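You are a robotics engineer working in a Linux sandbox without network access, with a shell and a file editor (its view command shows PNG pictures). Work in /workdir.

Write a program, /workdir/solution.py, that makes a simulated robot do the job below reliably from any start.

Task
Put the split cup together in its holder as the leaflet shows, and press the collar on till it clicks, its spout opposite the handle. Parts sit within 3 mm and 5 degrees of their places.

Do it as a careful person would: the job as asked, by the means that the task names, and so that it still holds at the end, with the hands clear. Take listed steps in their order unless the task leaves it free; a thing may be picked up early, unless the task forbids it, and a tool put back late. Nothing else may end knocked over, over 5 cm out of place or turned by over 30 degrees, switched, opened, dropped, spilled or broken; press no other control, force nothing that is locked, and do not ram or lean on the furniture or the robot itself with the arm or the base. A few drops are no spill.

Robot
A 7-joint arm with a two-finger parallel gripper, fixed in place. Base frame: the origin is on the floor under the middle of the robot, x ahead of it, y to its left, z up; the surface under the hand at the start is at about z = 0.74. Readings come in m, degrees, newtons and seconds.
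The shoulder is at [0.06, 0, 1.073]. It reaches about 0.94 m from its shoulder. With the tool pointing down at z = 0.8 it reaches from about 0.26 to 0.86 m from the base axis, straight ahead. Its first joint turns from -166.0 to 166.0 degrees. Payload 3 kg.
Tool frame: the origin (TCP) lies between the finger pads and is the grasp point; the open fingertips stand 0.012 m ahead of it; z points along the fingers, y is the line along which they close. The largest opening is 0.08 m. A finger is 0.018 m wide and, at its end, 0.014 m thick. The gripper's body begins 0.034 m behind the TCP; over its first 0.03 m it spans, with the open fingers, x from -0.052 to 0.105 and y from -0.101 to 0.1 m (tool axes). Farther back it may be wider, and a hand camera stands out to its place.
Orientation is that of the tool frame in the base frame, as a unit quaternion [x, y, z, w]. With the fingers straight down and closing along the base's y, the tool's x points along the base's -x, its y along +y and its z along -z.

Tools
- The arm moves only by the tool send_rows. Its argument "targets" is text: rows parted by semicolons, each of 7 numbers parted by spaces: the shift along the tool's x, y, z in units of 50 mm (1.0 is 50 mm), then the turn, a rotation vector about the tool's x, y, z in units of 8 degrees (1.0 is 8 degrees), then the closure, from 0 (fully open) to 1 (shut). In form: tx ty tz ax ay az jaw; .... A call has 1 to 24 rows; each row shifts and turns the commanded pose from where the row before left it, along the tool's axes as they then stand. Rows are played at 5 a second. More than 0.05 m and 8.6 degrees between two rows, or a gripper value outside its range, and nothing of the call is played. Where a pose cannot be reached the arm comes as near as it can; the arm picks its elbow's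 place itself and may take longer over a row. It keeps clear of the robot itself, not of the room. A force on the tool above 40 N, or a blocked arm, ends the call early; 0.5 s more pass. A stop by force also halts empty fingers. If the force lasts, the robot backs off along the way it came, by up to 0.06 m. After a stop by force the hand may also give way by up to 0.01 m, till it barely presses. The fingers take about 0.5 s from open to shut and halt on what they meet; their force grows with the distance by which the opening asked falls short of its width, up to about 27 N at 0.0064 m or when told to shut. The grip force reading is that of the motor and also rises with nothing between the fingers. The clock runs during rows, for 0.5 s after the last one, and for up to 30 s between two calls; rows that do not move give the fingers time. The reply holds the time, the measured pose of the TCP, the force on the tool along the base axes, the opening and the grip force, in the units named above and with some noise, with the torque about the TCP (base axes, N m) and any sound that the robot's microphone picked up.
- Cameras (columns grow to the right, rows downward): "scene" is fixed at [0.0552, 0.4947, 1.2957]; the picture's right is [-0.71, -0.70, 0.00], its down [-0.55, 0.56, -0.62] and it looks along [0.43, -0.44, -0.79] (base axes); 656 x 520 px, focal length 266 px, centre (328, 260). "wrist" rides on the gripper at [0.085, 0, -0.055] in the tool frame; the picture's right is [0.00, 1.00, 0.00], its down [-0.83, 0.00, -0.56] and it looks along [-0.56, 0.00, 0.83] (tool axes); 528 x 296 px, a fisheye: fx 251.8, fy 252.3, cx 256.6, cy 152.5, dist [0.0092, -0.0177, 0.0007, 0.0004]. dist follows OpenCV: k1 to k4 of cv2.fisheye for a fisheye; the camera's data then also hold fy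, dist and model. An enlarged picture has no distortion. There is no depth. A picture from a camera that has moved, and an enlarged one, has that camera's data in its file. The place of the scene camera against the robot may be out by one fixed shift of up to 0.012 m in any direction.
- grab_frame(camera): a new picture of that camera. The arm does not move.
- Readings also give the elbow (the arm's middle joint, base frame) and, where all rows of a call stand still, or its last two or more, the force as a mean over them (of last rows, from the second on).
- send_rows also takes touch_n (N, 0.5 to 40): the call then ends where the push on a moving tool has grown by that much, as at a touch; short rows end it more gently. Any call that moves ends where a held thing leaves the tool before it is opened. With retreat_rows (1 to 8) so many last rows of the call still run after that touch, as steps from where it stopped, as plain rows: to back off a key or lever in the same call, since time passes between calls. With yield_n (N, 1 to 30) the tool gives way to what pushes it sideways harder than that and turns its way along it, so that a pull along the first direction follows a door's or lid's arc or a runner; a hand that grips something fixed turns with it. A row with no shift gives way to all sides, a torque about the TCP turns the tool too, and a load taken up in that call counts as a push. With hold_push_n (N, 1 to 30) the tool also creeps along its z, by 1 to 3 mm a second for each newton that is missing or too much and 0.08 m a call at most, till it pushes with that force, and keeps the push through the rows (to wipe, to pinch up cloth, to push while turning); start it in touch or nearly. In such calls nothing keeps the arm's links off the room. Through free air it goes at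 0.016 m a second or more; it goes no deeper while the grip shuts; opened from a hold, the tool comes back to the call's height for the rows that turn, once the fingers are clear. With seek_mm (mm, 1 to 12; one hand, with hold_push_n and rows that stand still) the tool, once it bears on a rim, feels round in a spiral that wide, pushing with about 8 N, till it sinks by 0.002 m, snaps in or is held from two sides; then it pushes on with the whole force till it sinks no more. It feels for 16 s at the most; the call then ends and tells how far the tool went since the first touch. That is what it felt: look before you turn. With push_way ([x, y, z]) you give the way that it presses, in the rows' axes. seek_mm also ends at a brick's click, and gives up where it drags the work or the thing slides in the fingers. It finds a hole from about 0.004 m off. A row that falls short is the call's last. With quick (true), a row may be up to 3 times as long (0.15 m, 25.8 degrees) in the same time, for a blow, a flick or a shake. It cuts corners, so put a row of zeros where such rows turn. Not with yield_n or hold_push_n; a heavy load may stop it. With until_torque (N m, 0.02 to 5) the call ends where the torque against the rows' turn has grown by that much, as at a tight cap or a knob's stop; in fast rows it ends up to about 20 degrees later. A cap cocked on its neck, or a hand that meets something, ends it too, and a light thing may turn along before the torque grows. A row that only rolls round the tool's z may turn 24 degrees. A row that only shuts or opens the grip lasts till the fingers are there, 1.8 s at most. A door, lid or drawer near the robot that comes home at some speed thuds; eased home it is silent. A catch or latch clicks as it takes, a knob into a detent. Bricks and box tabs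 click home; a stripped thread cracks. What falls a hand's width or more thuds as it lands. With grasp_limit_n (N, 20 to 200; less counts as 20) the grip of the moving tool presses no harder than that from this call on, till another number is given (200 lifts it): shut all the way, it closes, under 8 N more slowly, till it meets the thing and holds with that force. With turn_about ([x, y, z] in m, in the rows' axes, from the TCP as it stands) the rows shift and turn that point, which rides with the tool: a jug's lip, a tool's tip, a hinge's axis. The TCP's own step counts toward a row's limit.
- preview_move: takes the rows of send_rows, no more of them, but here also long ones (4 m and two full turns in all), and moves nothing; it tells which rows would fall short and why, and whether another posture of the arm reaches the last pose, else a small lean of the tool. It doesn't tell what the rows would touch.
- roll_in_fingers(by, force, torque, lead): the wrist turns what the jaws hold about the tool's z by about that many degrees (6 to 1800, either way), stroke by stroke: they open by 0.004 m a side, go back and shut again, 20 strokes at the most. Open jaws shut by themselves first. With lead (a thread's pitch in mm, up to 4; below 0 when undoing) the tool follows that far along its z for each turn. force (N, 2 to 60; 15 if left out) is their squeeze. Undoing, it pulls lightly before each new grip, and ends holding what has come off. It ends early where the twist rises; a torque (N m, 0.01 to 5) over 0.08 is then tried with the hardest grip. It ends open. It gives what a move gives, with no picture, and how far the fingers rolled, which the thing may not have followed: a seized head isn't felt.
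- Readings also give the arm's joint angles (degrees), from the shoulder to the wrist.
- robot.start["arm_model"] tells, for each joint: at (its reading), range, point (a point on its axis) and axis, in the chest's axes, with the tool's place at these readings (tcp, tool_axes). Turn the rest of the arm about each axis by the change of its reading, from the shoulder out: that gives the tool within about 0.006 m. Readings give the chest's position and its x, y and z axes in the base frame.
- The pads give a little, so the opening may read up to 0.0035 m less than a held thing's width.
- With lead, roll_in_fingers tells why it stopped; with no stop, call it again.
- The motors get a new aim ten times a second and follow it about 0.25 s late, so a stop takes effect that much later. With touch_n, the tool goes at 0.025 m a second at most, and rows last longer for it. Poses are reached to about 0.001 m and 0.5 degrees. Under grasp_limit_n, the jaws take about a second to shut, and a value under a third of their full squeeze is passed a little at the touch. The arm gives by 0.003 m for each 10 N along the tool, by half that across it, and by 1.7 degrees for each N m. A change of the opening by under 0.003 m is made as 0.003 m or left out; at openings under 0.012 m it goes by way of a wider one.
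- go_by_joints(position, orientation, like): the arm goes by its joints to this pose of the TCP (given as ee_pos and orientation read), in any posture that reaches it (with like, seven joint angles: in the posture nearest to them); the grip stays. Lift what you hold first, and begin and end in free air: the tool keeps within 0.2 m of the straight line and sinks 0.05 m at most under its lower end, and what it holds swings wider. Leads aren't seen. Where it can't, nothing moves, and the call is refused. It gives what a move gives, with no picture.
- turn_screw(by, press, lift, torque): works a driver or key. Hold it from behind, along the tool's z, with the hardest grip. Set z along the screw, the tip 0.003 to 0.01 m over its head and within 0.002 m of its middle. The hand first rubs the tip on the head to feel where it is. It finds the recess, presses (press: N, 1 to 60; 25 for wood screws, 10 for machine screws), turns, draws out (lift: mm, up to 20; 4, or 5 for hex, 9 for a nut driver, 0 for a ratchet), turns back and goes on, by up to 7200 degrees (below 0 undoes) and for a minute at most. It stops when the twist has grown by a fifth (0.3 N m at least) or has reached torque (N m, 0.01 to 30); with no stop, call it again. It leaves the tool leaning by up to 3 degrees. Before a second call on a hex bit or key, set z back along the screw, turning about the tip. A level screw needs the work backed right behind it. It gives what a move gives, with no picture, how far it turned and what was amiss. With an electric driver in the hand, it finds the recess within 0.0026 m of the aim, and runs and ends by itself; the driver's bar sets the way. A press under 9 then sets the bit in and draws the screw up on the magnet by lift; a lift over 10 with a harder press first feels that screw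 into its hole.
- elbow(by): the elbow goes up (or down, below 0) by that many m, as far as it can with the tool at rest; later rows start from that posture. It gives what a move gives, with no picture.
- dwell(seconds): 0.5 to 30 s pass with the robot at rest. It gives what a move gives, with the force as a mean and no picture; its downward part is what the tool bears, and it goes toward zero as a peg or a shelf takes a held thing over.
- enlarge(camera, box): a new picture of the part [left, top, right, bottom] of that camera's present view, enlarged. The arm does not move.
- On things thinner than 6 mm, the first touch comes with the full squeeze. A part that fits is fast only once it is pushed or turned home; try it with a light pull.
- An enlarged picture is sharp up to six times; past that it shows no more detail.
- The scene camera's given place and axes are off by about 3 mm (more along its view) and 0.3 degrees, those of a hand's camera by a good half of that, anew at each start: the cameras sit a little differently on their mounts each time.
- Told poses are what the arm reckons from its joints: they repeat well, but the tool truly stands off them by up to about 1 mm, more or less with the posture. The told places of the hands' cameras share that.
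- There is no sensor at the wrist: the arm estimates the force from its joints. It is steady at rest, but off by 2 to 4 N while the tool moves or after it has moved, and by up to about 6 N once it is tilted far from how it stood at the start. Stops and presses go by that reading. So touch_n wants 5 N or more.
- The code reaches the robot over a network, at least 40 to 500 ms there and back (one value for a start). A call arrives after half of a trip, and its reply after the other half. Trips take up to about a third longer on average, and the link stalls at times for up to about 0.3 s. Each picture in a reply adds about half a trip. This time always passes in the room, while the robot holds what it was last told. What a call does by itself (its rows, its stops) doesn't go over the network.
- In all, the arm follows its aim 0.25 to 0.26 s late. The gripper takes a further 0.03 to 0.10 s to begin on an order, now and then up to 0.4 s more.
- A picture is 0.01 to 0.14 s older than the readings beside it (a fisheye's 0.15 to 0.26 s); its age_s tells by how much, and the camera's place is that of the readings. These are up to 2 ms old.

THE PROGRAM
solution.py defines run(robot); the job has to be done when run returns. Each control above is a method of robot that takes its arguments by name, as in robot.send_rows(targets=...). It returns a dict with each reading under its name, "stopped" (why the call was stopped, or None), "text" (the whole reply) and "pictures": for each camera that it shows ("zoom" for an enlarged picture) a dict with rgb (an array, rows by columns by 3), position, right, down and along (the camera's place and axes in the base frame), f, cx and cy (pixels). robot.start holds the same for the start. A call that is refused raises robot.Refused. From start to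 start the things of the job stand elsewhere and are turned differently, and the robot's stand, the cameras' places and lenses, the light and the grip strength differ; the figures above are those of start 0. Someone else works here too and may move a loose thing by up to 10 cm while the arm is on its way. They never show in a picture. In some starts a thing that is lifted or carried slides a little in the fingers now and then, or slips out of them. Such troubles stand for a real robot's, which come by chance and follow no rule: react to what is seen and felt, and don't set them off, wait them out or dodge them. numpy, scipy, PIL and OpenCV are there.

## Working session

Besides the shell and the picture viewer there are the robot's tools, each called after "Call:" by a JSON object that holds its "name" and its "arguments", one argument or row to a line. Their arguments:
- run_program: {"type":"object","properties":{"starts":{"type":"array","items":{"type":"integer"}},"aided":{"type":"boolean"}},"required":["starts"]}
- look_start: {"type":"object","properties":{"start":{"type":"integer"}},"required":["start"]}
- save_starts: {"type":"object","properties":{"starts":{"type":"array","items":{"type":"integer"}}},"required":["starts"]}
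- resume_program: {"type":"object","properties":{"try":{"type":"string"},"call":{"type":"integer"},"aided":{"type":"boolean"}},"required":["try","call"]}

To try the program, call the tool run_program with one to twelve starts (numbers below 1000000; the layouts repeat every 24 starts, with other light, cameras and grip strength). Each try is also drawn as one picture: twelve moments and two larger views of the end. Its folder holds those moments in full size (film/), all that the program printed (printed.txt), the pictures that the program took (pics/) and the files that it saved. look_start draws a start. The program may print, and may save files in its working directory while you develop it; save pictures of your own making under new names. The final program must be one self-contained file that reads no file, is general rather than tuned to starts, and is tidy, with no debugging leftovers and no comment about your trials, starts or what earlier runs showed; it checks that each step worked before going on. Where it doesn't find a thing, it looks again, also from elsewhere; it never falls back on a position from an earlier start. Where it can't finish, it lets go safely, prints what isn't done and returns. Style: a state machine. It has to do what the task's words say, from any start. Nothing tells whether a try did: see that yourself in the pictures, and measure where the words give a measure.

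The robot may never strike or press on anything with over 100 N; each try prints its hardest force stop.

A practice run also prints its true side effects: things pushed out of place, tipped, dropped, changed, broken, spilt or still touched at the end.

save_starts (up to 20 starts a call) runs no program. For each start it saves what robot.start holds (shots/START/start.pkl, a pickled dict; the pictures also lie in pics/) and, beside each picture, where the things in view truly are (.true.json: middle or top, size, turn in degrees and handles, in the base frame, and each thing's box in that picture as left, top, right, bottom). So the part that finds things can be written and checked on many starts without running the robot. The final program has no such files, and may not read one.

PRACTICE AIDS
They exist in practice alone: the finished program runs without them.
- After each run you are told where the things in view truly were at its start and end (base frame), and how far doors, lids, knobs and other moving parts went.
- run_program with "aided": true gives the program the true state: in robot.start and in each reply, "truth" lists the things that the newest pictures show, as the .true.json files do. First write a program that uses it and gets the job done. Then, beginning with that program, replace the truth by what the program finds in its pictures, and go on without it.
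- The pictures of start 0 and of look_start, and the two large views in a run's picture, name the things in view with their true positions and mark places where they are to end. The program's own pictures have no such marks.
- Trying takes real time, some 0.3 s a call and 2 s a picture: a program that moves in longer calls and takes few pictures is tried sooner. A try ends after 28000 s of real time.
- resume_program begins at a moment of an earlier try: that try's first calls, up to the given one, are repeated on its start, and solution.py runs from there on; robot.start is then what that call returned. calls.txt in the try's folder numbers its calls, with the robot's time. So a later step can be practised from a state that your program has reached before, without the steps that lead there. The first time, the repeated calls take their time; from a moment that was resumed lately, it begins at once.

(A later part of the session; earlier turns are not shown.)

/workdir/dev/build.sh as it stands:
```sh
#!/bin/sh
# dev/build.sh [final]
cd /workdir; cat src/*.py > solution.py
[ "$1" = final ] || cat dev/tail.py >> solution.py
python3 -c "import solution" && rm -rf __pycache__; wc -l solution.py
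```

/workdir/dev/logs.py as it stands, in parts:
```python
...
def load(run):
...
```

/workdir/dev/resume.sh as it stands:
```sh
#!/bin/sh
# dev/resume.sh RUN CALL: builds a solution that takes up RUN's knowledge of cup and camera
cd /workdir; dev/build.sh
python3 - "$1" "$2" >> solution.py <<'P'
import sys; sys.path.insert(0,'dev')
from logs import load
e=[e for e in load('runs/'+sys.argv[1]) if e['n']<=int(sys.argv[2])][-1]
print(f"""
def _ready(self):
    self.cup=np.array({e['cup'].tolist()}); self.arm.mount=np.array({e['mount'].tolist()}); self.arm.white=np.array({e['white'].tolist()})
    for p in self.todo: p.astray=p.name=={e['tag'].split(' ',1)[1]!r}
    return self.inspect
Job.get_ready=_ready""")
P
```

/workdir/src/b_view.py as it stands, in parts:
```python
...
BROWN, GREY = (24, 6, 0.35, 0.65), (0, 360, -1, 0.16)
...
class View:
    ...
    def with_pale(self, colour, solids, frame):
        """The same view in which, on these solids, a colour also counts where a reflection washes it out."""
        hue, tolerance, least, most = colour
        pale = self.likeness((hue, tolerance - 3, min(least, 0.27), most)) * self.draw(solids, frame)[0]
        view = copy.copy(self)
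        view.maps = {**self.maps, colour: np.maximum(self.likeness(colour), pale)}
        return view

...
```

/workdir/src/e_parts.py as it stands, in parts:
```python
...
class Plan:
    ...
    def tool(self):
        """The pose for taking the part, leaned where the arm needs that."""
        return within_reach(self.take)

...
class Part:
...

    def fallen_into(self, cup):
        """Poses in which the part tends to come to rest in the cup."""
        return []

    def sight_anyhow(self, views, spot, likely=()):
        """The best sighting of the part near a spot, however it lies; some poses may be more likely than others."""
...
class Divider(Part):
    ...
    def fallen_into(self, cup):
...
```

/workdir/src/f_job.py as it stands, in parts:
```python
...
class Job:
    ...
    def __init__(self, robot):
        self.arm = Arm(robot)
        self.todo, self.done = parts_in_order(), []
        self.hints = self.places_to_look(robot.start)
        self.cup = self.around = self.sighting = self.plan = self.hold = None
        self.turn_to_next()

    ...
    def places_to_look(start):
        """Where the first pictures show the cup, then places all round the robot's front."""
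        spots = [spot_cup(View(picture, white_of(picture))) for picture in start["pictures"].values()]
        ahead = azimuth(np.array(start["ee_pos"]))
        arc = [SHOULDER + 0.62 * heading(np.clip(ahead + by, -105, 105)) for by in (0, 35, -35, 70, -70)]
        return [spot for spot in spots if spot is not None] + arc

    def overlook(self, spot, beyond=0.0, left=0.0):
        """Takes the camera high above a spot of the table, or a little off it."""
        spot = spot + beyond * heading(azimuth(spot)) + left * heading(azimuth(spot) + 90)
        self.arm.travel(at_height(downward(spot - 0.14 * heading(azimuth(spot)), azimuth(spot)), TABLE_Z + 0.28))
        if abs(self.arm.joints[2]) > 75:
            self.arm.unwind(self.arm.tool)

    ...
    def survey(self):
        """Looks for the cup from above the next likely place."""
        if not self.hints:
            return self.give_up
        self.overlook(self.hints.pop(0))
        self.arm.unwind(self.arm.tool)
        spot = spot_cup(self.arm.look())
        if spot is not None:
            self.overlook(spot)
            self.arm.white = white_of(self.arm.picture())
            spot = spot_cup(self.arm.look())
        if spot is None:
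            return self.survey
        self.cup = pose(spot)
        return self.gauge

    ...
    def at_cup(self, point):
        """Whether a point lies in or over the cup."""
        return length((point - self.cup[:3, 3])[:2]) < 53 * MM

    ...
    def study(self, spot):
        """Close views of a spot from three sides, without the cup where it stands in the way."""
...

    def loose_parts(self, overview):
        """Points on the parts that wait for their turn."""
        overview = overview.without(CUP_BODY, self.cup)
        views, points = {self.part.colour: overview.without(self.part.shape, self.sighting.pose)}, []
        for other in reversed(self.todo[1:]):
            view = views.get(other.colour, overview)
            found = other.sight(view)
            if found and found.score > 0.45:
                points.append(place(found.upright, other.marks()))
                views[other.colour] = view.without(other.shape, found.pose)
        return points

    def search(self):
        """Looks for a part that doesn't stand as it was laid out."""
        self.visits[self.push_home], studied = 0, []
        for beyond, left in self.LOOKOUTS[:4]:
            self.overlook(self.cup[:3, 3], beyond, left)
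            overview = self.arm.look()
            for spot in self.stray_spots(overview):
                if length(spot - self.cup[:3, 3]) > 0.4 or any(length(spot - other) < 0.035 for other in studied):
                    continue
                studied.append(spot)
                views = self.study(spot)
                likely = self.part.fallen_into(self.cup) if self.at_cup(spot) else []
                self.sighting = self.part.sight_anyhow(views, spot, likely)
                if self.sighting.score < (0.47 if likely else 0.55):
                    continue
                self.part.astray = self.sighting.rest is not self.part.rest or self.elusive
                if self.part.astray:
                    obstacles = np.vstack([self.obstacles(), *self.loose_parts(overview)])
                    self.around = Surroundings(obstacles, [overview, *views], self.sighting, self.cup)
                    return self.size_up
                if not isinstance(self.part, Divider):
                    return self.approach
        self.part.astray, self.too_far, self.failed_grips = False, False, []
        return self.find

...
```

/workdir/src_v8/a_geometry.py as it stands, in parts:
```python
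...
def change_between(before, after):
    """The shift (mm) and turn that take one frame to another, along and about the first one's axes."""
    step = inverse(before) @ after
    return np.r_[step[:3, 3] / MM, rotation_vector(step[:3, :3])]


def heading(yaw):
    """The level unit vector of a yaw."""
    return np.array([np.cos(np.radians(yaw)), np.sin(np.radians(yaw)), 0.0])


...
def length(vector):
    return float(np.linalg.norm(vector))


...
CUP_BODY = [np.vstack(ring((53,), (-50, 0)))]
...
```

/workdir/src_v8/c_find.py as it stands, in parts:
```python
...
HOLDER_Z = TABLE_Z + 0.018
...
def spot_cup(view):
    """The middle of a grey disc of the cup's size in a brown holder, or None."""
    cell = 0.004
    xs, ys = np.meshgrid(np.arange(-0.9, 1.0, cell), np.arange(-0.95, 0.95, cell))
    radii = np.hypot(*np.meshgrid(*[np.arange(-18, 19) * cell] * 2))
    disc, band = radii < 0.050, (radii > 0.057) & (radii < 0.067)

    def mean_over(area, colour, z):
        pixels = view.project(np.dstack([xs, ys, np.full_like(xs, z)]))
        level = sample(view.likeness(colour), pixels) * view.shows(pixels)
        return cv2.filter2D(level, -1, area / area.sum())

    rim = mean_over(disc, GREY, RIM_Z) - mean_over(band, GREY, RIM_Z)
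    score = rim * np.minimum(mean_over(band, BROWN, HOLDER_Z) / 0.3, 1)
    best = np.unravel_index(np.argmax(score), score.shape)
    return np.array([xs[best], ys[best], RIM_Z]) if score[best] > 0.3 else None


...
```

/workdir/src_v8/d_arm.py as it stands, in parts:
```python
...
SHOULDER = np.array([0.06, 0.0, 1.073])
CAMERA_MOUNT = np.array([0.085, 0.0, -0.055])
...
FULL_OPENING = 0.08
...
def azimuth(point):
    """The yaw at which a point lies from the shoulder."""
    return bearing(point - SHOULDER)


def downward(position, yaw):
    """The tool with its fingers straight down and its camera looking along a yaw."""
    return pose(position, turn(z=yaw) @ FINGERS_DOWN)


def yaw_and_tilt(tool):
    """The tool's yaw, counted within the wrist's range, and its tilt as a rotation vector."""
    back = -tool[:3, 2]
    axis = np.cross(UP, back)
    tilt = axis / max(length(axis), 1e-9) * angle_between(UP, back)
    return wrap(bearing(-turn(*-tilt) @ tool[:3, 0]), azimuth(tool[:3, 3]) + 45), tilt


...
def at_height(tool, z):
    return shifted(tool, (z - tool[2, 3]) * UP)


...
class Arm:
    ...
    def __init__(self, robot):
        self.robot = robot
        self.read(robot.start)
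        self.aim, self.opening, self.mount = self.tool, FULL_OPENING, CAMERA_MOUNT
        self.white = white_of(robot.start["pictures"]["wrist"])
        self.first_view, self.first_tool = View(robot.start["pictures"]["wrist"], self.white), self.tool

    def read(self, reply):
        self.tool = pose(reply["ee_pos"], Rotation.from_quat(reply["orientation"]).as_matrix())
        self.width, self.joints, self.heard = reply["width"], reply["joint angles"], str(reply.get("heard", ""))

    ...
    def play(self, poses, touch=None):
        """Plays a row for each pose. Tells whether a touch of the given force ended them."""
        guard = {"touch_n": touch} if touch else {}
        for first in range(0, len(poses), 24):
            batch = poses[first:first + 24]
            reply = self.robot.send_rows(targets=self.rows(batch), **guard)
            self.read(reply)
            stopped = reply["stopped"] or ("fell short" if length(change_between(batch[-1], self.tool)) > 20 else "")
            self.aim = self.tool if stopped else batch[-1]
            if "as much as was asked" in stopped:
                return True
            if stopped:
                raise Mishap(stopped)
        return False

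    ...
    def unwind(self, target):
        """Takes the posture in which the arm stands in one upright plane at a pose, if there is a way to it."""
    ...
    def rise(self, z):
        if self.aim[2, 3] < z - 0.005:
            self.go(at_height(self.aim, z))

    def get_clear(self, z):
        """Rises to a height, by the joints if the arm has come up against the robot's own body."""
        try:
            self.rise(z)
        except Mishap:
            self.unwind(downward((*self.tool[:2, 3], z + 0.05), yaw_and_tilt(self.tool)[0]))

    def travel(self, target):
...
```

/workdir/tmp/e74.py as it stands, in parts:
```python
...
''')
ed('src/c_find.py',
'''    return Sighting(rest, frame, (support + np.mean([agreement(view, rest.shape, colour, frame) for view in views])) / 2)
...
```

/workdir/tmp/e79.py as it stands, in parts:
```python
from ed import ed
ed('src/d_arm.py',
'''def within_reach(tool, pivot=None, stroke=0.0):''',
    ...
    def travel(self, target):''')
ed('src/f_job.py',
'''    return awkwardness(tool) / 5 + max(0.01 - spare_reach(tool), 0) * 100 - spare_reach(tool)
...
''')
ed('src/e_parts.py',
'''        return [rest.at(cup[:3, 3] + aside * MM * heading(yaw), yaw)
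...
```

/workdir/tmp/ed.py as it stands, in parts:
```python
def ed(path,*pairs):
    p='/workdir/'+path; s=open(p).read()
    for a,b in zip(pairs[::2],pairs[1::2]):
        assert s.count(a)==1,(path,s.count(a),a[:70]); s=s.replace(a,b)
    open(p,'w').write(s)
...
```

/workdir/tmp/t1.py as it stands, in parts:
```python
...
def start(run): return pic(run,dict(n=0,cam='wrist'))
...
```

View /workdir/runs/092_start428/film.png

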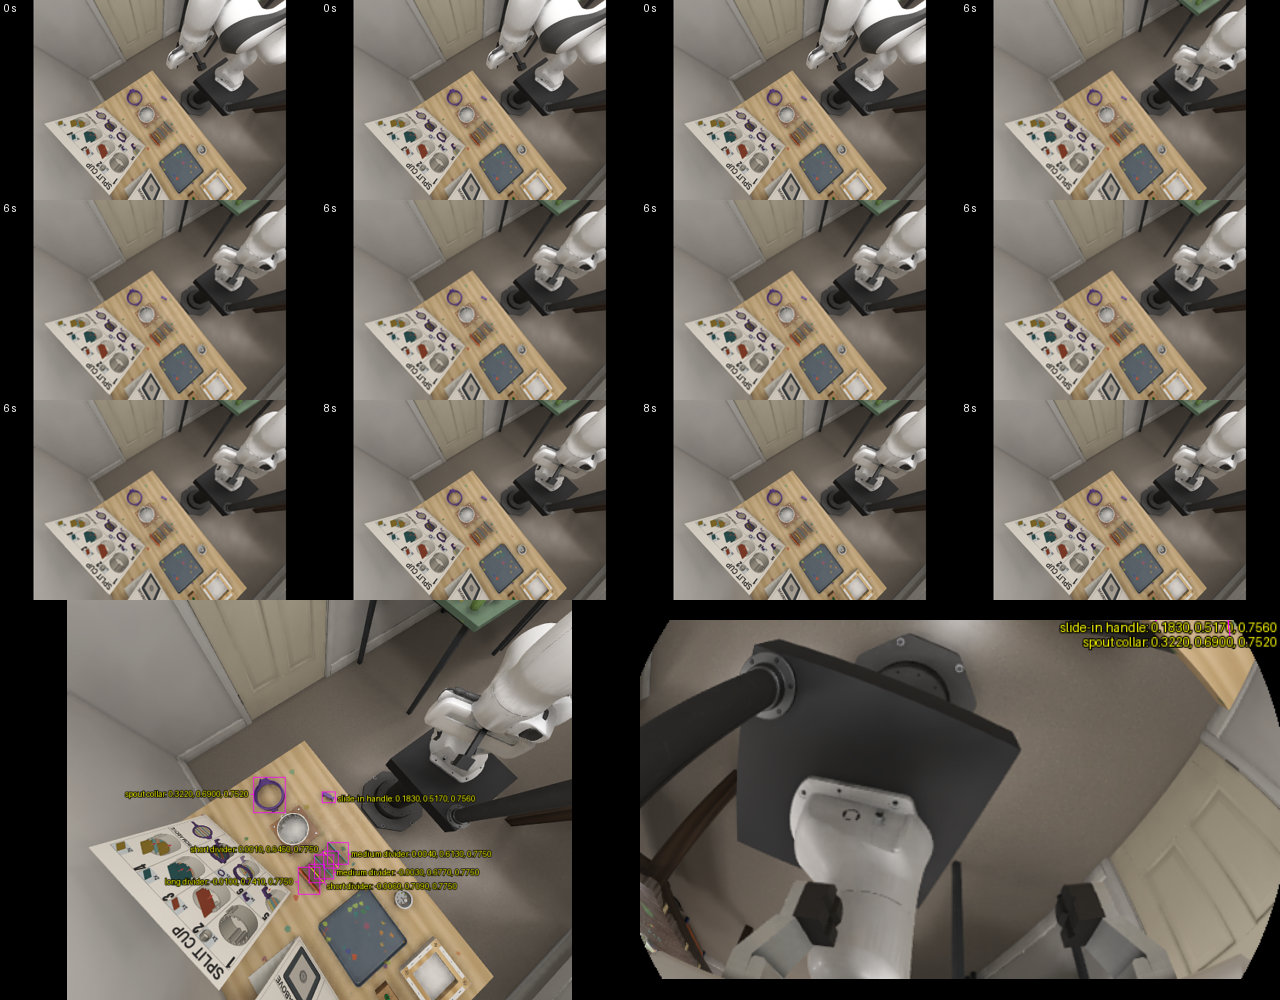

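```bash
cd /workdir && grep -h "STOP" runs/*/out.txt | sed -E 's/\[.*//; s/row [0-9]+/row N/; s/[0-9]+\.?[0-9]* N/X N/' | sort | uniq -c | sort -rn | cut -c1-260; grep -h "REFUSED" runs/*/out.txt | cut -c1-200 | sort | uniq -c | sort -rn | head; for f in runs/0[6-9]*/out.txt; do n=$(grep -c '^recover' $f); m=$(grep -c STOP $f); [ $n -gt $m ] && echo $f $n $m; done; cat tmp/ed.py
```

```text
     48    STOP stopped in row N: the held thing left the tool; the commanded pose is now the measured one 
     18    STOP stopped in row N: the force on the tool passed its limit at X N (the readings are from after the stop); the commanded pose is now the measured one 
     14    STOP stopped in row N: the arm was blocked (hand on something outside); the commanded pose is now the measured one 
      1 STOP 57.0 stopped in row N: the held thing left the tool; the commanded pose is now the measured one
      1 STOP 190.7 stopped in row N: the held thing left the tool; the commanded pose is now the measured one
      1 STOP 158.6 stopped in row N: the held thing left the tool; the commanded pose is now the measured one
      6    REFUSED go_by_joints it found no way there; nothing moved
runs/063_start11/out.txt 1 0
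runs/063_start12/out.txt 1 0
runs/063_start15/out.txt 2 1
runs/063_start18/out.txt 1 0
runs/063_start19/out.txt 1 0
runs/063_start22/out.txt 1 0
runs/076_start24/out.txt 1 0
runs/076_start26/out.txt 15 14
runs/076_start27/out.txt 1 0
runs/076_start30/out.txt 2 1
runs/076_start31/out.txt 1 0
runs/076_start33/out.txt 1 0
runs/076_start34/out.txt 1 0
runs/076_start35/out.txt 1 0
runs/076_start38/out.txt 18 2
runs/076_start41/out.txt 2 1
runs/076_start45/out.txt 1 0
runs/079_start25/out.txt 1 0
runs/079_start26/out.txt 1 0
runs/079_start28/out.txt 1 0
runs/079_start30/out.txt 1 0
runs/079_start31/out.txt 17 0
runs/079_start33/out.txt 1 0
runs/079_start34/out.txt 1 0
runs/079_start35/out.txt 1 0
runs/079_start37/out.txt 1 0
runs/079_start38/out.txt 3 2
runs/079_start39/out.txt 2 1
runs/079_start41/out.txt 1 0
runs/080_start31/out.txt 16 0
runs/082_start37/out.txt 1 0
runs/082_start49/out.txt 1 0
runs/082_start50/out.txt 3 2
runs/082_start51/out.txt 1 0
runs/082_start55/out.txt 1 0
runs/082_start57/out.txt 1 0
runs/082_start59/out.txt 1 0
runs/082_start62/out.txt 1 0
runs/082_start65/out.txt 1 0
runs/082_start67/out.txt 1 0
runs/082_start69/out.txt 1 0
runs/082_start70/out.txt 1 0
runs/083_start48/out.txt 1 0
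runs/083_start52/out.txt 1 0
runs/083_start54/out.txt 1 0
runs/083_start56/out.txt 1 0
runs/083_start58/out.txt 1 0
runs/083_start60/out.txt 1 0
runs/083_start63/out.txt 1 0
runs/083_start64/out.txt 1 0
runs/083_start66/out.txt 1 0
runs/083_start68/out.txt 1 0
runs/083_start72/out.txt 1 0
runs/083_start73/out.txt 2 1
runs/092_start428/out.txt 7 0
def ed(path,*pairs):
    p='/workdir/'+path; s=open(p).read()
    for a,b in zip(pairs[::2],pairs[1::2]):
        assert s.count(a)==1,(path,s.count(a),a[:70]); s=s.replace(a,b)
    open(p,'w').write(s)
def between(path,a,b,new):
    p='/workdir/'+path; s=open(p).read(); assert s.count(a)==1,(path,s.count(a),a); i=s.index(a); j=s.index(b,i+1) if b else len(s)
    open(p,'w').write(s[:i]+new+s[j:])
```

```bash
cd /workdir/tmp && cat > e_095.py <<'E'
from ed import ed
ed('src/c_find.py',
'''    """The middle of a grey disc of the cup's size in a brown holder, or None."""''',
'''    """The middle of a grey disc of the cup's size in a brown holder, where the arm can work; or None."""''',
'''    score = rim * np.minimum(mean_over(band, BROWN, HOLDER_Z) / 0.3, 1)
''',
'''    workable = (abs(np.hypot(xs, ys) - 0.65) < 0.35) & (xs > -0.4 * abs(ys))
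    score = workable * rim * np.minimum(mean_over(band, BROWN, HOLDER_Z) / 0.3, 1)
''')
ed('src/d_arm.py',
'''        self.aim, self.opening, self.mount = self.tool, FULL_OPENING, CAMERA_MOUNT
''',
'''        self.aim, self.opening, self.mount, self.fell_short = self.tool, FULL_OPENING, CAMERA_MOUNT, False
''',
'''            stopped = reply["stopped"] or ("fell short" if length(change_between(batch[-1], self.tool)) > 20 else "")
''',
'''            self.fell_short = not reply["stopped"] and length(change_between(batch[-1], self.tool)) > 20
            stopped = "fell short" if self.fell_short else reply["stopped"] or ""
''',
'''        """Rises to a height, by the joints if the arm has come up against the robot's own body."""
        try:
            self.rise(z)
        except Mishap:
            self.unwind(downward((*self.tool[:2, 3], z + 0.05), yaw_and_tilt(self.tool)[0]))
''',
'''        """Rises to a height. An arm that has come up against the robot's own body is freed by its joints."""
        with suppress(Mishap):
            self.rise(z)
        here = self.tool[:3, 3]
        if self.fell_short or here[2] < z - 0.01:
            distance, side = np.clip(length((here - SHOULDER)[:2]), 0.42, 0.72), np.clip(azimuth(here), -105, 105)
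            free = downward(SHOULDER + distance * heading(side), yaw_and_tilt(self.tool)[0])
            self.unwind(at_height(free, max(here[2], z + 0.05)))
''')
ed('src/f_job.py',
'''    def loose_parts(self, overview):
''',
'''    def sight_in_cup(self, views, spot):
        """The best sighting of a part that has fallen into the cup, where a reflection may wash out its colour."""
        part, likely = self.part, self.part.fallen_into(self.cup)
        plain = part.sight_anyhow(views, spot, likely)
        if plain.score > 0.6:
            return plain
        pale = part.sight_anyhow([view.with_pale(part.colour, CUP_BODY, self.cup) for view in views], spot, likely)
        return max(plain, pale, key=lambda sighting: sighting.score)

    def loose_parts(self, overview):
''',
'''                views = self.study(spot)
                likely = self.part.fallen_into(self.cup) if self.at_cup(spot) else []
                self.sighting = self.part.sight_anyhow(views, spot, likely)
                if self.sighting.score < (0.47 if likely else 0.55):
''',
'''                views, in_cup = self.study(spot), self.at_cup(spot) and isinstance(self.part, Divider)
                self.sighting = self.sight_in_cup(views, spot) if in_cup else self.part.sight_anyhow(views, spot)
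                if self.sighting.score < (0.47 if in_cup else 0.55):
''',
'''        """The best sighting of a part that has fallen into the cup,''','''        """The best sighting of a divider that has fallen into the cup,''')
ed('src/e_parts.py',
'''    def fallen_into(self, cup):
        """Poses in which the part tends to come to rest in the cup."""
        return []

''','',
'''    def fallen_into(self, cup):
        rests''','''    def fallen_into(self, cup):
        """Poses in which it tends to come to rest in the cup."""
        rests''')
E
python3 e_095.py && cd .. && dev/build.sh && awk 'length>120' src/*.py; python3 - <<'E'
import glob,json,numpy as np
# true cup places over saved starts, against the working zone
P=[]
for f in glob.glob('/workdir/shots/*/pics/000_scene.true.json'):
    t=json.load(open(f))
    L=t if isinstance(t,list) else t.get('things',t)
    for x in (L if isinstance(L,list) else []):
        if 'cup' in x.get('name','') : P.append(x.get('middle') or x.get('top'))
P=np.array(P); print(len(P))
if len(P):
    r=np.hypot(P[:,0],P[:,1]); print(r.min(),r.max(),np.degrees(np.arctan2(P[:,1],P[:,0])).min(),np.degrees(np.arctan2(P[:,1],P[:,0])).max())
else: print(t if not isinstance(t,list) else t[:2])
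E
```

```text
1813 solution.py
50Traceback (most recent call last):
  File "<stdin>", line 11, in <module>
IndexError: too many indices for array: array is 1-dimensional, but 2 were indexed
```

```bash
cd /workdir && python3 - <<'E'
import glob,re,numpy as np
P={}
for f in glob.glob('/workdir/runs/*/out.txt'):
    m=re.search(r'cup \[(-?[\d.]+), (-?[\d.]+)\]',open(f).read())
    if m: P[int(re.search(r'start(\d+)',f).group(1))]=[float(m.group(1))/1e3,float(m.group(2))/1e3]
P=np.array(list(P.values())); r=np.hypot(P[:,0],P[:,1]); a=np.degrees(np.arctan2(P[:,1],P[:,0]))
print(len(P),r.min(),r.max(),a.min(),a.max(), np.degrees(np.arctan2(1,-.4)))
E
time python3 tmp/s26.py
```

```text
171 0.5892667053211135 1.0037763197047438 -4.033875448022048 78.21000483340897 111.80140948635182
3 wrist [0.53 0.38 0.44] other [0.56 0.41 0.77] true [0.56 0.41]
6 wrist [0.64 0.42 0.51] other [0.67 0.45 0.81] true [0.67 0.45]
25 wrist [0.2  0.74 0.45] other [0.21 0.79 0.85] true [0.2  0.79]
26 wrist [0.63 0.41 0.46] other [0.67 0.44 0.74] true [0.67 0.45]
111 wrist [0.6  0.37 0.49] other [0.62 0.41 0.89] true [0.63 0.41]
117 wrist [0.45 0.41 0.62] other [0.5  0.41 0.78] true [0.49 0.41]
153 wrist [0.6  0.38 0.52] other [0.63 0.41 0.85] true [0.63 0.41]
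177 wrist [0.6  0.38 0.44] other [0.63 0.41 0.82] true [0.63 0.41]
183 wrist [0.54 0.42 0.33] other [0.64 0.41 0.85] true [0.63 0.41]
194 wrist [0.64 0.41 0.39] other [0.67 0.45 0.79] true [0.67 0.45]
57 wrist [0.6  0.38 0.45] other [0.62 0.41 0.35] true [0.63 0.41]
201 wrist [0.6  0.38 0.48] other [0.63 0.42 0.4 ] true [0.63 0.41]
218 wrist [0.62 0.4  0.42] other [0.67 0.45 0.79] true [0.67 0.45]
225 wrist [0.59 0.37 0.46] other [0.64 0.41 0.83] true [0.63 0.41]
53 wrist [0.12 0.58 0.34] other [0.16 0.59 0.26] true [0.16 0.59]
290 none [20, 43] [array([0.31, 0.4 , 0.79]), array([0.3 , 0.38, 0.71])] neither [37, 108, 236, 154, 60, 431, 229]
real	1m13.325s
user	2m12.720s
sys	0m9.531s
```

```bash
cd /workdir && python3 - <<'E'
import glob,re,numpy as np
for f in sorted(glob.glob('/workdir/runs/*/out.txt')):
    for m in list(re.finditer(r'cup \[(-?[\d.]+), (-?[\d.]+)\]',open(f).read()))[:2]:
        r=np.hypot(float(m.group(1)),float(m.group(2)))
        if r>830: print(f,m.group(0),r)
E
dev/resume.sh 092_start428 1 2>&1 | tail -2; tail -8 solution.py | cut -c1-150
```

```text
/workdir/runs/017_start29/out.txt cup [301.9, 957.3] 1003.7763197047437
/workdir/runs/017_start29/out.txt cup [301.9, 957.3] 1003.7763197047437
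  File "<stdin>", line 3, in <module>
IndexError: list index out of range
    except Exception: b.write(_tb.format_exc())
    finally: open('out.txt','w').write(b.getvalue()); _pk.dump(_LOG,open('log.pkl','wb')); print(*b.getvalue().splitlines()[-2:])
_can=Arm.can_go
def _can2(self,*t):
    r=_can(self,*t)
    if not r: print('   cannot go')
    return r
Arm.can_go=_can2
```

```bash
cd /workdir && dev/build.sh
```

```text
1813 solution.py
```

Call:
{"name": "resume_program", "arguments": {
  "try": "092_start428",
  "call": 1
}}

```text
start 428: the program ran to its end; ended at 3 s after 0 calls; force stops 0; side effects: none; picture: runs/095_start428/film.png
truly, at the start (base frame, m): short divider middle [-0.006, 0.709, 0.775], turned 6.0 degrees; medium divider middle [0.004, 0.613, 0.775], turned 6.0 degrees; long divider middle [-0.01, 0.741, 0.775], turned 6.0 degrees; medium divider middle [-0.003, 0.677, 0.775], turned 6.0 degrees; short divider middle [0.001, 0.645, 0.775], turned 6.0 degrees; slide-in handle middle [0.183, 0.517, 0.756], turned 23.0 degrees; spout collar middle [0.322, 0.69, 0.752], turned 166.0 degrees; split cup body middle [0.159, 0.687, 0.777], turned 0.0 degrees
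truly, at the end (base frame, m): short divider middle [-0.006, 0.709, 0.775], turned 6.0 degrees; medium divider middle [0.004, 0.613, 0.775], turned 6.0 degrees; long divider middle [-0.01, 0.741, 0.775], turned 6.0 degrees; medium divider middle [-0.003, 0.677, 0.775], turned 6.0 degrees; short divider middle [0.001, 0.645, 0.775], turned 6.0 degrees; slide-in handle middle [0.183, 0.517, 0.756], turned 23.0 degrees; spout collar middle [0.322, 0.69, 0.752], turned 166.0 degrees
                          ~~~~~~~~~~~~~~~~~~~~~~~^^^^^^^^^ KeyError: 'wrist'
```

```bash
cd /workdir/tmp && python3 - <<'E'
from ed import ed
ed('src/f_job.py',
'''        self.hints = self.places_to_look(robot.start)
''','''        self.hints = itertools.cycle(self.places_to_look(robot.start))
''',
'''        if not self.hints:
            return self.give_up
        self.overlook(self.hints.pop(0))
''','''        self.overlook(next(self.hints))
''')
E
cd .. && dev/build.sh && cat >> solution.py <<'E'
_run=run
def run(robot):
    robot.start['pictures']={c:robot.grab_frame(camera=c)['pictures'][c] for c in('scene','wrist')}
    _run(robot)
E
```

```text
1811 solution.py
```

Call:
{"name": "resume_program", "arguments": {
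  "try": "092_start428",
  "call": 1
}}

```text
start 428: the program ran to its end; ended at 392 s after 234 calls; force stops 0; side effects: none; picture: runs/096_start428/film.png
truly, at the start (base frame, m): short divider middle [-0.006, 0.709, 0.775], turned 6.0 degrees; medium divider middle [0.004, 0.613, 0.775], turned 6.0 degrees; long divider middle [-0.01, 0.741, 0.775], turned 6.0 degrees; medium divider middle [-0.003, 0.677, 0.775], turned 6.0 degrees; short divider middle [0.001, 0.645, 0.775], turned 6.0 degrees; slide-in handle middle [0.183, 0.517, 0.756], turned 23.0 degrees; spout collar middle [0.322, 0.69, 0.752], turned 166.0 degrees; split cup body middle [0.159, 0.687, 0.777], turned 0.0 degrees
truly, at the end (base frame, m): short divider middle [0.154, 0.721, 0.779], turned -180.0 degrees; medium divider middle [0.155, 0.704, 0.779], turned -180.0 degrees; long divider middle [0.154, 0.688, 0.779], turned -180.0 degrees; medium divider middle [0.155, 0.671, 0.779], turned -180.0 degrees; short divider middle [0.155, 0.654, 0.779], turned -180.0 degrees; slide-in handle middle [0.231, 0.688, 0.782], turned 0.0 degrees; spout collar middle [0.15, 0.688, 0.812], turned 0.0 degrees; split cup body middle [0.159, 0.688, 0.777], turned 0.0 degrees; slotted block middle [-0.003, 0.675, 0.751], turned 6.0 degrees; split cup leaflet middle [0.172, 0.963, 0.873], turned 14.0 degrees
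Done: the dividers and the handle are in their seats, and the collar has clicked. END t392 calls 232
```

```bash
cd /workdir && head -30 runs/096_start428/out.txt | cut -c1-160; python3 dev/sum.py 096 | cut -c1-250 | head -40; dev/resume.sh 092_start426 32
```

```text
get_ready long divider #0 t0
survey long divider #1 t0
recover long divider #2 t5
survey long divider #3 t13
gauge long divider #10 t24
   cup [155.0, 686.6] 0.0 mount [0.0, 0.4, -0.1]
inspect long divider #17 t37
   cup [154.8, 686.7] -0.16 mount [0.0, 0.4, -0.1]
find long divider #19 t39
   sight t1 n89 [-8.0, 736.0, 783.0] 4.0 0.59
approach long divider #21 t43
   sight t0 n90 [-10.0, 740.0, 775.0] 6.0 0.85
   grip [0.0, 0.0, 40.0] 180.0 lean 0.0
grasp long divider #23 t46
pinch long divider #25 t52
   hold [0.3, -0.0, -0.1, -0.0, 0.1, 0.0] w 0.0027 sup 0.74 ov 29.9
lift long divider #27 t54
   hold [0.3, -0.0, -0.3, -0.0, 0.1, 0.0] w 0.0027 sup 0.79 ov 29.7
align long divider #30 t57
   hold [0.3, 0.0, -0.3, 0.0, 0.1, 0.0] w 0.0027 sup 0.72 ov 29.7
insert long divider #34 t64
   mouth [-0.8, 0.5, 2.1]  [0.2, 0.2, 0.4]
   mouth [-0.2, -0.3, 2.9]  [-0.5, 0.1, -0.1]
   mouth [0.5, 0.3, -26.8]  [-0.5, 0.1, -0.1]
inspect long divider #42 t76
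   cup [155.6, 686.4] -0.21 mount [0.0, 0.4, -0.1]
find medium divider #45 t78
   sight t1 n91 [6.0, 612.0, 783.0] 7.0 0.89
approach medium divider #47 t82
   sight t0 n90 [4.0, 612.0, 775.0] 6.0 0.87
428 OK t392  lon:sRsG.faglAI. col:faglBf?aglAI.P. | med/lift#77 slid -15.0 | col/lift#181 slid -5.7
1811 solution.py
```

Call:
{"name": "resume_program", "arguments": {
  "try": "092_start426",
  "call": 32
}}

```text
start 426: the program ran to its end; ended at 438 s after 229 calls; force stops 0; side effects: none; picture: runs/097_start426/film.png
truly, at the start (base frame, m): short divider middle [0.428, 0.51, 0.775], turned -15.0 degrees; medium divider middle [0.404, 0.417, 0.775], turned -15.0 degrees; long divider middle [0.437, 0.541, 0.775], turned -15.0 degrees; medium divider middle [0.42, 0.479, 0.775], turned -15.0 degrees; short divider middle [0.412, 0.448, 0.775], turned -15.0 degrees; slide-in handle middle [0.501, 0.218, 0.756], turned 145.0 degrees; spout collar middle [0.728, 0.251, 0.752], turned -94.0 degrees; split cup body middle [0.598, 0.373, 0.777], turned -45.0 degrees
truly, at the end (base frame, m): short divider middle [0.619, 0.401, 0.779], turned 136.0 degrees; medium divider middle [0.608, 0.388, 0.779], turned 136.0 degrees; long divider middle [0.596, 0.377, 0.779], turned -45.0 degrees; medium divider middle [0.584, 0.364, 0.779], turned 136.0 degrees; short divider middle [0.572, 0.352, 0.779], turned 136.0 degrees; slide-in handle middle [0.651, 0.323, 0.782], turned -44.0 degrees; spout collar middle [0.593, 0.379, 0.812], turned -45.0 degrees; split cup body middle [0.599, 0.374, 0.777], turned -44.0 degrees; slotted block middle [0.42, 0.479, 0.751], turned -15.0 degrees; split cup leaflet middle [0.807, 0.531, 0.873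], turned -39.0 degrees
Done: the dividers and the handle are in their seats, and the collar has clicked. END t438 calls 229
```

```bash
cd /workdir && python3 dev/sum.py 097 | cut -c1-250; dev/build.sh
```

```text
426 OK t438  lon:.f?ZVS?ZVSCUlAI. | lon/salvage#35 touch [-0.6, -1.2, -4.5] [-1.4, -2.0, 2.7]
1811 solution.py
```

Call:
{"name": "run_program", "arguments": {
  "starts": [428,434,435,436,437,438,439,440,441,442,443,444]
}}

```text
start 428: the program ran to its end; ended at 320 s after 204 calls; force stops 0; side effects: none; picture: runs/098_start428/film.png
truly, at the start (base frame, m): short divider middle [-0.006, 0.709, 0.775], turned 6.0 degrees; medium divider middle [0.004, 0.613, 0.775], turned 6.0 degrees; long divider middle [-0.01, 0.741, 0.775], turned 6.0 degrees; medium divider middle [-0.003, 0.677, 0.775], turned 6.0 degrees; short divider middle [0.001, 0.645, 0.775], turned 6.0 degrees; slide-in handle middle [0.183, 0.517, 0.756], turned 23.0 degrees; spout collar middle [0.322, 0.69, 0.752], turned 166.0 degrees; split cup body middle [0.159, 0.687, 0.777], turned 0.0 degrees
truly, at the end (base frame, m): short divider middle [0.156, 0.722, 0.779], turned 180.0 degrees; medium divider middle [0.155, 0.705, 0.779], turned 180.0 degrees; long divider middle [0.155, 0.688, 0.779], turned 180.0 degrees; medium divider middle [0.155, 0.671, 0.779], turned 180.0 degrees; short divider middle [0.154, 0.654, 0.779], turned 180.0 degrees; slide-in handle middle [0.232, 0.687, 0.782], turned 0.0 degrees; spout collar middle [0.151, 0.688, 0.812], turned 0.0 degrees; split cup body middle [0.159, 0.688, 0.777], turned 0.0 degrees; slotted block middle [-0.003, 0.676, 0.751], turned 7.0 degrees; split cup leaflet middle [0.172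, 0.963, 0.873], turned 14.0 degrees
Done: the dividers and the handle are in their seats, and the collar has clicked. END t320 calls 204

start 434: the program ran to its end; ended at 376 s after 189 calls; force stops 0; side effects: none; picture: runs/098_start434/film.png
truly, at the start (base frame, m): short divider middle [0.521, 0.583, 0.775], turned -17.0 degrees; medium divider middle [0.492, 0.491, 0.775], turned -17.0 degrees; long divider middle [0.53, 0.613, 0.775], turned -17.0 degrees; medium divider middle [0.511, 0.552, 0.775], turned -17.0 degrees; short divider middle [0.502, 0.522, 0.775], turned -17.0 degrees; slide-in handle middle [0.617, 0.28, 0.756], turned 173.0 degrees; spout collar middle [0.788, 0.325, 0.752], turned -160.0 degrees; split cup body middle [0.669, 0.444, 0.777], turned -45.0 degrees
truly, at the end (base frame, m): short divider middle [0.642, 0.423, 0.779], turned 135.0 degrees; medium divider middle [0.678, 0.459, 0.779], turned 135.0 degrees; long divider middle [0.667, 0.447, 0.779], turned 135.0 degrees; medium divider middle [0.654, 0.435, 0.779], turned 135.0 degrees; short divider middle [0.69, 0.472, 0.779], turned 135.0 degrees; slide-in handle middle [0.721, 0.393, 0.782], turned -45.0 degrees; spout collar middle [0.664, 0.45, 0.812], turned -45.0 degrees; split cup body middle [0.67, 0.444, 0.777], turned -45.0 degrees; slotted block middle [0.512, 0.553, 0.751], turned -17.0 degrees; split cup leaflet middle [0.852, 0.645, 0.873], turned -62.0 degrees
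Done: the dividers and the handle are in their seats, and the collar has clicked. END t376 calls 189

start 435: the program ran to its end; ended at 406 s after 196 calls; force stops 0; side effects: none; picture: runs/098_start435/film.png
truly, at the start (base frame, m): short divider middle [0.44, 0.585, 0.775], turned -22.0 degrees; medium divider middle [0.403, 0.497, 0.775], turned -22.0 degrees; long divider middle [0.452, 0.615, 0.775], turned -22.0 degrees; medium divider middle [0.428, 0.556, 0.775], turned -22.0 degrees; short divider middle [0.416, 0.526, 0.775], turned -22.0 degrees; slide-in handle middle [0.516, 0.192, 0.756], turned -122.0 degrees; spout collar middle [0.707, 0.307, 0.752], turned -117.0 degrees; split cup body middle [0.563, 0.408, 0.777], turned -45.0 degrees
truly, at the end (base frame, m): short divider middle [0.584, 0.436, 0.779], turned 136.0 degrees; medium divider middle [0.572, 0.424, 0.779], turned 136.0 degrees; long divider middle [0.56, 0.412, 0.779], turned 136.0 degrees; medium divider middle [0.549, 0.399, 0.779], turned 135.0 degrees; short divider middle [0.537, 0.388, 0.779], turned 136.0 degrees; slide-in handle middle [0.615, 0.358, 0.782], turned -44.0 degrees; spout collar middle [0.557, 0.415, 0.812], turned -45.0 degrees; split cup body middle [0.563, 0.409, 0.777], turned -44.0 degrees; split cup leaflet middle [0.713, 0.598, 0.873], turned -41.0 degrees; slotted block middle [0.428, 0.555, 0.751], turned -22.0 degrees
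Done: the dividers and the handle are in their seats, and the collar has clicked. END t406 calls 196

start 436: the program ran to its end; ended at 322 s after 212 calls; force stops 0; side effects: none; picture: runs/098_start436/film.png
truly, at the start (base frame, m): short divider middle [0.024, 0.758, 0.775], turned 1.0 degrees; medium divider middle [0.026, 0.662, 0.775], turned 1.0 degrees; long divider middle [0.024, 0.79, 0.775], turned 1.0 degrees; medium divider middle [0.025, 0.726, 0.775], turned 1.0 degrees; short divider middle [0.025, 0.694, 0.775], turned 1.0 degrees; slide-in handle middle [0.106, 0.517, 0.756], turned -70.0 degrees; spout collar middle [0.226, 0.536, 0.752], turned -2.0 degrees; pouring strainer middle [-0.195, 0.527, 0.757], turned 0.0 degrees; slotted block middle [0.025, 0.726, 0.751], turned 1.0 degrees; drip tray middle [-0.195, 0.702, 0.747], turned 0.0 degrees; split cup body middle [0.209, 0.687, 0.777], turned 0.0 degrees
truly, at the end (base frame, m): short divider middle [0.205, 0.722, 0.779], turned -179.0 degrees; medium divider middle [0.204, 0.704, 0.779], turned -179.0 degrees; long divider middle [0.205, 0.688, 0.779], turned 1.0 degrees; medium divider middle [0.205, 0.671, 0.779], turned -179.0 degrees; short divider middle [0.206, 0.653, 0.779], turned -179.0 degrees; slide-in handle middle [0.282, 0.689, 0.782], turned 1.0 degrees; spout collar middle [0.201, 0.688, 0.812], turned 1.0 degrees; split cup body middle [0.209, 0.688, 0.777], turned 1.0 degrees; slotted block middle [0.025, 0.726, 0.751], turned 1.0 degrees; split cup leaflet middle [0.19, 0.961, 0.873], turned 8.0 degrees
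Done: the dividers and the handle are in their seats, and the collar has clicked. END t322 calls 212

start 437: the program ran to its end; ended at 365 s after 225 calls; force stops 0; side effects: none; picture: runs/098_start437/film.png
truly, at the start (base frame, m): short divider middle [0.003, 0.524, 0.775], turned 0.0 degrees; medium divider middle [0.003, 0.428, 0.775], turned 0.0 degrees; long divider middle [0.004, 0.556, 0.775], turned 0.0 degrees; medium divider middle [0.003, 0.492, 0.775], turned 0.0 degrees; short divider middle [0.003, 0.46, 0.775], turned 0.0 degrees; slide-in handle middle [0.198, 0.479, 0.756], turned 177.0 degrees; spout collar middle [0.36, 0.595, 0.752], turned 44.0 degrees; split cup body middle [0.159, 0.587, 0.777], turned 0.0 degrees
truly, at the end (base frame, m): short divider middle [0.155, 0.621, 0.779], turned 180.0 degrees; medium divider middle [0.155, 0.604, 0.779], turned 0.0 degrees; long divider middle [0.155, 0.587, 0.779], turned 0.0 degrees; medium divider middle [0.155, 0.57, 0.779], turned 180.0 degrees; short divider middle [0.155, 0.553, 0.779], turned 0.0 degrees; slide-in handle middle [0.232, 0.587, 0.782], turned 0.0 degrees; spout collar middle [0.151, 0.587, 0.812], turned 0.0 degrees; split cup body middle [0.16, 0.587, 0.777], turned 0.0 degrees; slotted block middle [0.003, 0.492, 0.751], turned 0.0 degrees; split cup leaflet middle [0.158, 0.872, 0.873], turned -9.0 degrees
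Done: the dividers and the handle are in their seats, and the collar has clicked. END t365 calls 225

start 438: the program ran to its end; ended at 445 s after 270 calls; force stops 0; side effects: none; picture: runs/098_start438/film.png
truly, at the start (base frame, m): short divider middle [0.499, 0.544, 0.775], turned -38.0 degrees; medium divider middle [0.44, 0.469, 0.775], turned -38.0 degrees; long divider middle [0.519, 0.569, 0.775], turned -38.0 degrees; medium divider middle [0.479, 0.519, 0.775], turned -38.0 degrees; short divider middle [0.459, 0.494, 0.775], turned -38.0 degrees; slide-in handle middle [0.738, 0.199, 0.756], turned -117.0 degrees; spout collar middle [0.801, 0.318, 0.752], turned -158.0 degrees; pouring strainer middle [0.27, 0.617, 0.757], turned -45.0 degrees
truly, at the end (base frame, m): short divider middle [0.642, 0.422, 0.779], turned 135.0 degrees; medium divider middle [0.678, 0.459, 0.779], turned 135.0 degrees; long divider middle [0.666, 0.447, 0.779], turned 135.0 degrees; medium divider middle [0.654, 0.435, 0.779], turned 135.0 degrees; short divider middle [0.69, 0.471, 0.779], turned 135.0 degrees; slide-in handle middle [0.721, 0.393, 0.782], turned -45.0 degrees; spout collar middle [0.663, 0.45, 0.812], turned -44.0 degrees; split cup body middle [0.669, 0.444, 0.777], turned -45.0 degrees; slotted block middle [0.479, 0.518, 0.751], turned -38.0 degrees; split cup leaflet middle [0.867, 0.635, 0.873], turned -45.0 degrees
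Done: the dividers and the handle are in their seats, and the collar has clicked. END t445 calls 270

start 439: the program ran to its end; ended at 286 s after 193 calls; force stops 0; side effects: none; picture: runs/098_start439/film.png
truly, at the start (base frame, m): short divider middle [0.466, 0.462, 0.775], turned -80.0 degrees; medium divider middle [0.372, 0.445, 0.775], turned -80.0 degrees; long divider middle [0.498, 0.468, 0.775], turned -80.0 degrees; medium divider middle [0.435, 0.457, 0.775], turned -80.0 degrees; short divider middle [0.403, 0.451, 0.775], turned -80.0 degrees; slide-in handle middle [0.42, 0.151, 0.756], turned -106.0 degrees; spout collar middle [0.587, 0.122, 0.752], turned 61.0 degrees; split cup body middle [0.528, 0.302, 0.777], turned -45.0 degrees
truly, at the end (base frame, m): short divider middle [0.501, 0.281, 0.779], turned -45.0 degrees; medium divider middle [0.538, 0.317, 0.779], turned -46.0 degrees; long divider middle [0.525, 0.305, 0.779], turned -46.0 degrees; medium divider middle [0.513, 0.293, 0.779], turned -45.0 degrees; short divider middle [0.55, 0.329, 0.779], turned -46.0 degrees; slide-in handle middle [0.579, 0.251, 0.782], turned -46.0 degrees; spout collar middle [0.522, 0.309, 0.812], turned -46.0 degrees; split cup body middle [0.528, 0.303, 0.777], turned -46.0 degrees; slotted block middle [0.436, 0.457, 0.751], turned -80.0 degrees; split cup leaflet middle [0.713, 0.511, 0.873], turned -54.0 degrees
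Done: the dividers and the handle are in their seats, and the collar has clicked. END t286 calls 193

start 440: the program ran to its end; ended at 525 s after 303 calls; force stops 0; side effects: none; picture: runs/098_start440/film.png
truly, at the start (base frame, m): short divider middle [-0.009, 0.803, 0.775], turned -4.0 degrees; medium divider middle [-0.017, 0.707, 0.775], turned -4.0 degrees; long divider middle [-0.007, 0.835, 0.775], turned -4.0 degrees; medium divider middle [-0.012, 0.771, 0.775], turned -4.0 degrees; short divider middle [-0.014, 0.739, 0.775], turned -4.0 degrees; slide-in handle middle [0.35, 0.597, 0.756], turned -129.0 degrees; spout collar middle [0.34, 0.723, 0.752], turned -3.0 degrees; split cup body middle [0.159, 0.737, 0.777], turned 0.0 degrees
truly, at the end (base frame, m): short divider middle [0.156, 0.771, 0.779], turned 0.0 degrees; medium divider middle [0.155, 0.755, 0.779], turned 0.0 degrees; long divider middle [0.155, 0.737, 0.779], turned 180.0 degrees; medium divider middle [0.154, 0.72, 0.779], turned 0.0 degrees; short divider middle [0.155, 0.703, 0.779], turned 0.0 degrees; slide-in handle middle [0.232, 0.737, 0.782], turned 0.0 degrees; spout collar middle [0.151, 0.737, 0.812], turned -1.0 degrees; split cup body middle [0.159, 0.737, 0.777], turned 0.0 degrees; slotted block middle [-0.009, 0.778, 0.751], turned -2.0 degrees; split cup leaflet middle [0.13, 1.007, 0.873], turned 1.0 degrees
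Done: the dividers and the handle are in their seats, and the collar has clicked. END t525 calls 303

start 441: the program ran to its end; ended at 301 s after 193 calls; force stops 0; side effects: none; picture: runs/098_start441/film.png
truly, at the start (base frame, m): short divider middle [0.549, 0.558, 0.775], turned -80.0 degrees; medium divider middle [0.454, 0.542, 0.775], turned -80.0 degrees; long divider middle [0.58, 0.564, 0.775], turned -80.0 degrees; medium divider middle [0.517, 0.553, 0.775], turned -80.0 degrees; short divider middle [0.486, 0.547, 0.775], turned -80.0 degrees; slide-in handle middle [0.495, 0.366, 0.756], turned 91.0 degrees; spout collar middle [0.663, 0.202, 0.752], turned -26.0 degrees
truly, at the end (base frame, m): short divider middle [0.607, 0.387, 0.779], turned -44.0 degrees; medium divider middle [0.643, 0.424, 0.779], turned -44.0 degrees; long divider middle [0.631, 0.412, 0.779], turned -44.0 degrees; medium divider middle [0.62, 0.399, 0.779], turned -45.0 degrees; short divider middle [0.655, 0.436, 0.779], turned -44.0 degrees; slide-in handle middle [0.686, 0.358, 0.782], turned -44.0 degrees; spout collar middle [0.628, 0.414, 0.812], turned -45.0 degrees; split cup body middle [0.634, 0.409, 0.777], turned -44.0 degrees; slotted block middle [0.518, 0.553, 0.751], turned -80.0 degrees; split cup leaflet middle [0.83, 0.575, 0.873], turned -35.0 degrees
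Done: the dividers and the handle are in their seats, and the collar has clicked. END t301 calls 193

start 442: the program ran to its end; ended at 367 s after 203 calls; force stops 0; side effects: none; picture: runs/098_start442/film.png
truly, at the start (base frame, m): short divider middle [0.092, 0.677, 0.775], turned 3.0 degrees; medium divider middle [0.096, 0.581, 0.775], turned 3.0 degrees; long divider middle [0.09, 0.708, 0.775], turned 3.0 degrees; medium divider middle [0.093, 0.645, 0.775], turned 3.0 degrees; short divider middle [0.095, 0.613, 0.775], turned 3.0 degrees; slide-in handle middle [0.405, 0.606, 0.756], turned -99.0 degrees; spout collar middle [0.437, 0.707, 0.752], turned 180.0 degrees; slotted block middle [0.093, 0.645, 0.751], turned 3.0 degrees
truly, at the end (base frame, m): short divider middle [0.255, 0.703, 0.779], turned -180.0 degrees; medium divider middle [0.255, 0.754, 0.779], turned -179.0 degrees; long divider middle [0.255, 0.737, 0.779], turned -179.0 degrees; medium divider middle [0.256, 0.72, 0.779], turned -180.0 degrees; short divider middle [0.254, 0.771, 0.779], turned -180.0 degrees; slide-in handle middle [0.332, 0.738, 0.782], turned 0.0 degrees; spout collar middle [0.251, 0.737, 0.812], turned 0.0 degrees; split cup body middle [0.259, 0.737, 0.777], turned 0.0 degrees; split cup leaflet middle [0.226, 0.955, 0.873], turned 12.0 degrees; slotted block middle [0.093, 0.645, 0.751], turned 3.0 degrees
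Done: the dividers and the handle are in their seats, and the collar has clicked. END t367 calls 203

start 443: the program ran to its end; ended at 350 s after 218 calls; force stops 0; side effects: none; picture: runs/098_start443/film.png
truly, at the start (base frame, m): short divider middle [0.345, 0.526, 0.775], turned -10.0 degrees; medium divider middle [0.329, 0.431, 0.775], turned -10.0 degrees; long divider middle [0.351, 0.557, 0.775], turned -10.0 degrees; medium divider middle [0.34, 0.494, 0.775], turned -10.0 degrees; short divider middle [0.335, 0.463, 0.775], turned -10.0 degrees; slide-in handle middle [0.571, 0.271, 0.756], turned -83.0 degrees; spout collar middle [0.688, 0.353, 0.752], turned 135.0 degrees; split cup body middle [0.528, 0.444, 0.777], turned -45.0 degrees; slotted block middle [0.34, 0.494, 0.751], turned -10.0 degrees
truly, at the end (base frame, m): short divider middle [0.502, 0.423, 0.779], turned 135.0 degrees; medium divider middle [0.537, 0.459, 0.779], turned 135.0 degrees; long divider middle [0.526, 0.447, 0.779], turned 135.0 degrees; medium divider middle [0.514, 0.434, 0.779], turned 135.0 degrees; short divider middle [0.549, 0.471, 0.779], turned 135.0 degrees; slide-in handle middle [0.58, 0.393, 0.782], turned -45.0 degrees; spout collar middle [0.522, 0.45, 0.812], turned -45.0 degrees; split cup body middle [0.528, 0.444, 0.777], turned -45.0 degrees; slotted block middle [0.34, 0.494, 0.751], turned -10.0 degrees; split cup leaflet middle [0.75, 0.63, 0.873], turned -55.0 degrees
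Done: the dividers and the handle are in their seats, and the collar has clicked. END t350 calls 218

start 444: the program ran to its end; ended at 382 s after 198 calls; force stops 0; side effects: none; picture: runs/098_start444/film.png
truly, at the start (base frame, m): short divider middle [0.118, 0.65, 0.775], turned 2.0 degrees; medium divider middle [0.121, 0.554, 0.775], turned 2.0 degrees; long divider middle [0.117, 0.682, 0.775], turned 2.0 degrees; medium divider middle [0.119, 0.618, 0.775], turned 2.0 degrees; short divider middle [0.12, 0.586, 0.775], turned 2.0 degrees; slide-in handle middle [0.286, 0.488, 0.756], turned 20.0 degrees; spout collar middle [0.442, 0.605, 0.752], turned -4.0 degrees; split cup body middle [0.259, 0.637, 0.777], turned 0.0 degrees; slotted block middle [0.119, 0.618, 0.751], turned 2.0 degrees
truly, at the end (base frame, m): short divider middle [0.256, 0.604, 0.779], turned -179.0 degrees; medium divider middle [0.255, 0.654, 0.779], turned -179.0 degrees; long divider middle [0.255, 0.638, 0.779], turned -179.0 degrees; medium divider middle [0.256, 0.621, 0.779], turned -179.0 degrees; short divider middle [0.255, 0.671, 0.779], turned -179.0 degrees; slide-in handle middle [0.332, 0.639, 0.782], turned 1.0 degrees; spout collar middle [0.251, 0.637, 0.812], turned 1.0 degrees; split cup body middle [0.259, 0.638, 0.777], turned 1.0 degrees; slotted block middle [0.119, 0.617, 0.751], turned 2.0 degrees; split cup leaflet middle [0.225, 0.908, 0.873], turned 13.0 degrees
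Done: the dividers and the handle are in their seats, and the collar has clicked. END t382 calls 198
```

```bash
cd /workdir && python3 dev/sum.py 098 | cut -c1-420
```

```text
428 OK t320  sho:faglAI.faglAI.H. | sho/lift#119 slid -21.4
434 OK t376  lon:sG.faglAIR. | lon/insert#29 STOP stopped in row 11: the held thing left the tool; the commanded po
435 OK t406 
436 OK t322  lon:sG.fagbfaglAI. han:faglAI.H. | lon/grasp#20 touch [0.5, 1.1, -14.1] [1.2, -0.6, 0.6]
437 OK t365  han:faglBf?agbfaglAI. | lon/pinch#21 sup 0.52
438 OK t445  sho:faglAR.f?ZfaglAI.H.f?ZD?ZVSCUlAI. | med/lift#49 slid -11.4 | sho/align#101 HEARD thud [-0.4, 0.0, 1.6] | sho/align#101 STOP stopped in row 13: the held thing left the tool; the commanded po | sho/pinch#120 sup 0.52 | sho/salvage#169 touch [-0.1, 0.4, -4.3] [-1.0, -0.9, 1.4]
439 OK t286 
440 OK t525  lon:sG.faagbfaglAI. han:faglAR.f?ZVS?ZVS?ZVS?aglAI. | lon/grasp#21 touch [-0.8, -0.1, -2.7] [0.2, 0.2, 1.0] | lon/pinch#33 sup 0.53 | lon/lift#35 OFF [0.7, -1.1, 3.1, -0.4, 0.2, 0.1] [96.8, 70.1, -4.5, 48.4, 5.4, 49. | lon/align#38 slid -2.9 | sho/pinch#103 sup 0.53 | han/align#158 HEARD thud [0.1, -0.8, -1.2] | han/align#158 STOP stopped in row 16: the held thing left the tool; the commanded po
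441 OK t301 
442 OK t367  | han/lift#149 sup 0.39
443 OK t350  han:faglAI.H. | lon/lift#23 slid -12.7
444 OK t382 
```

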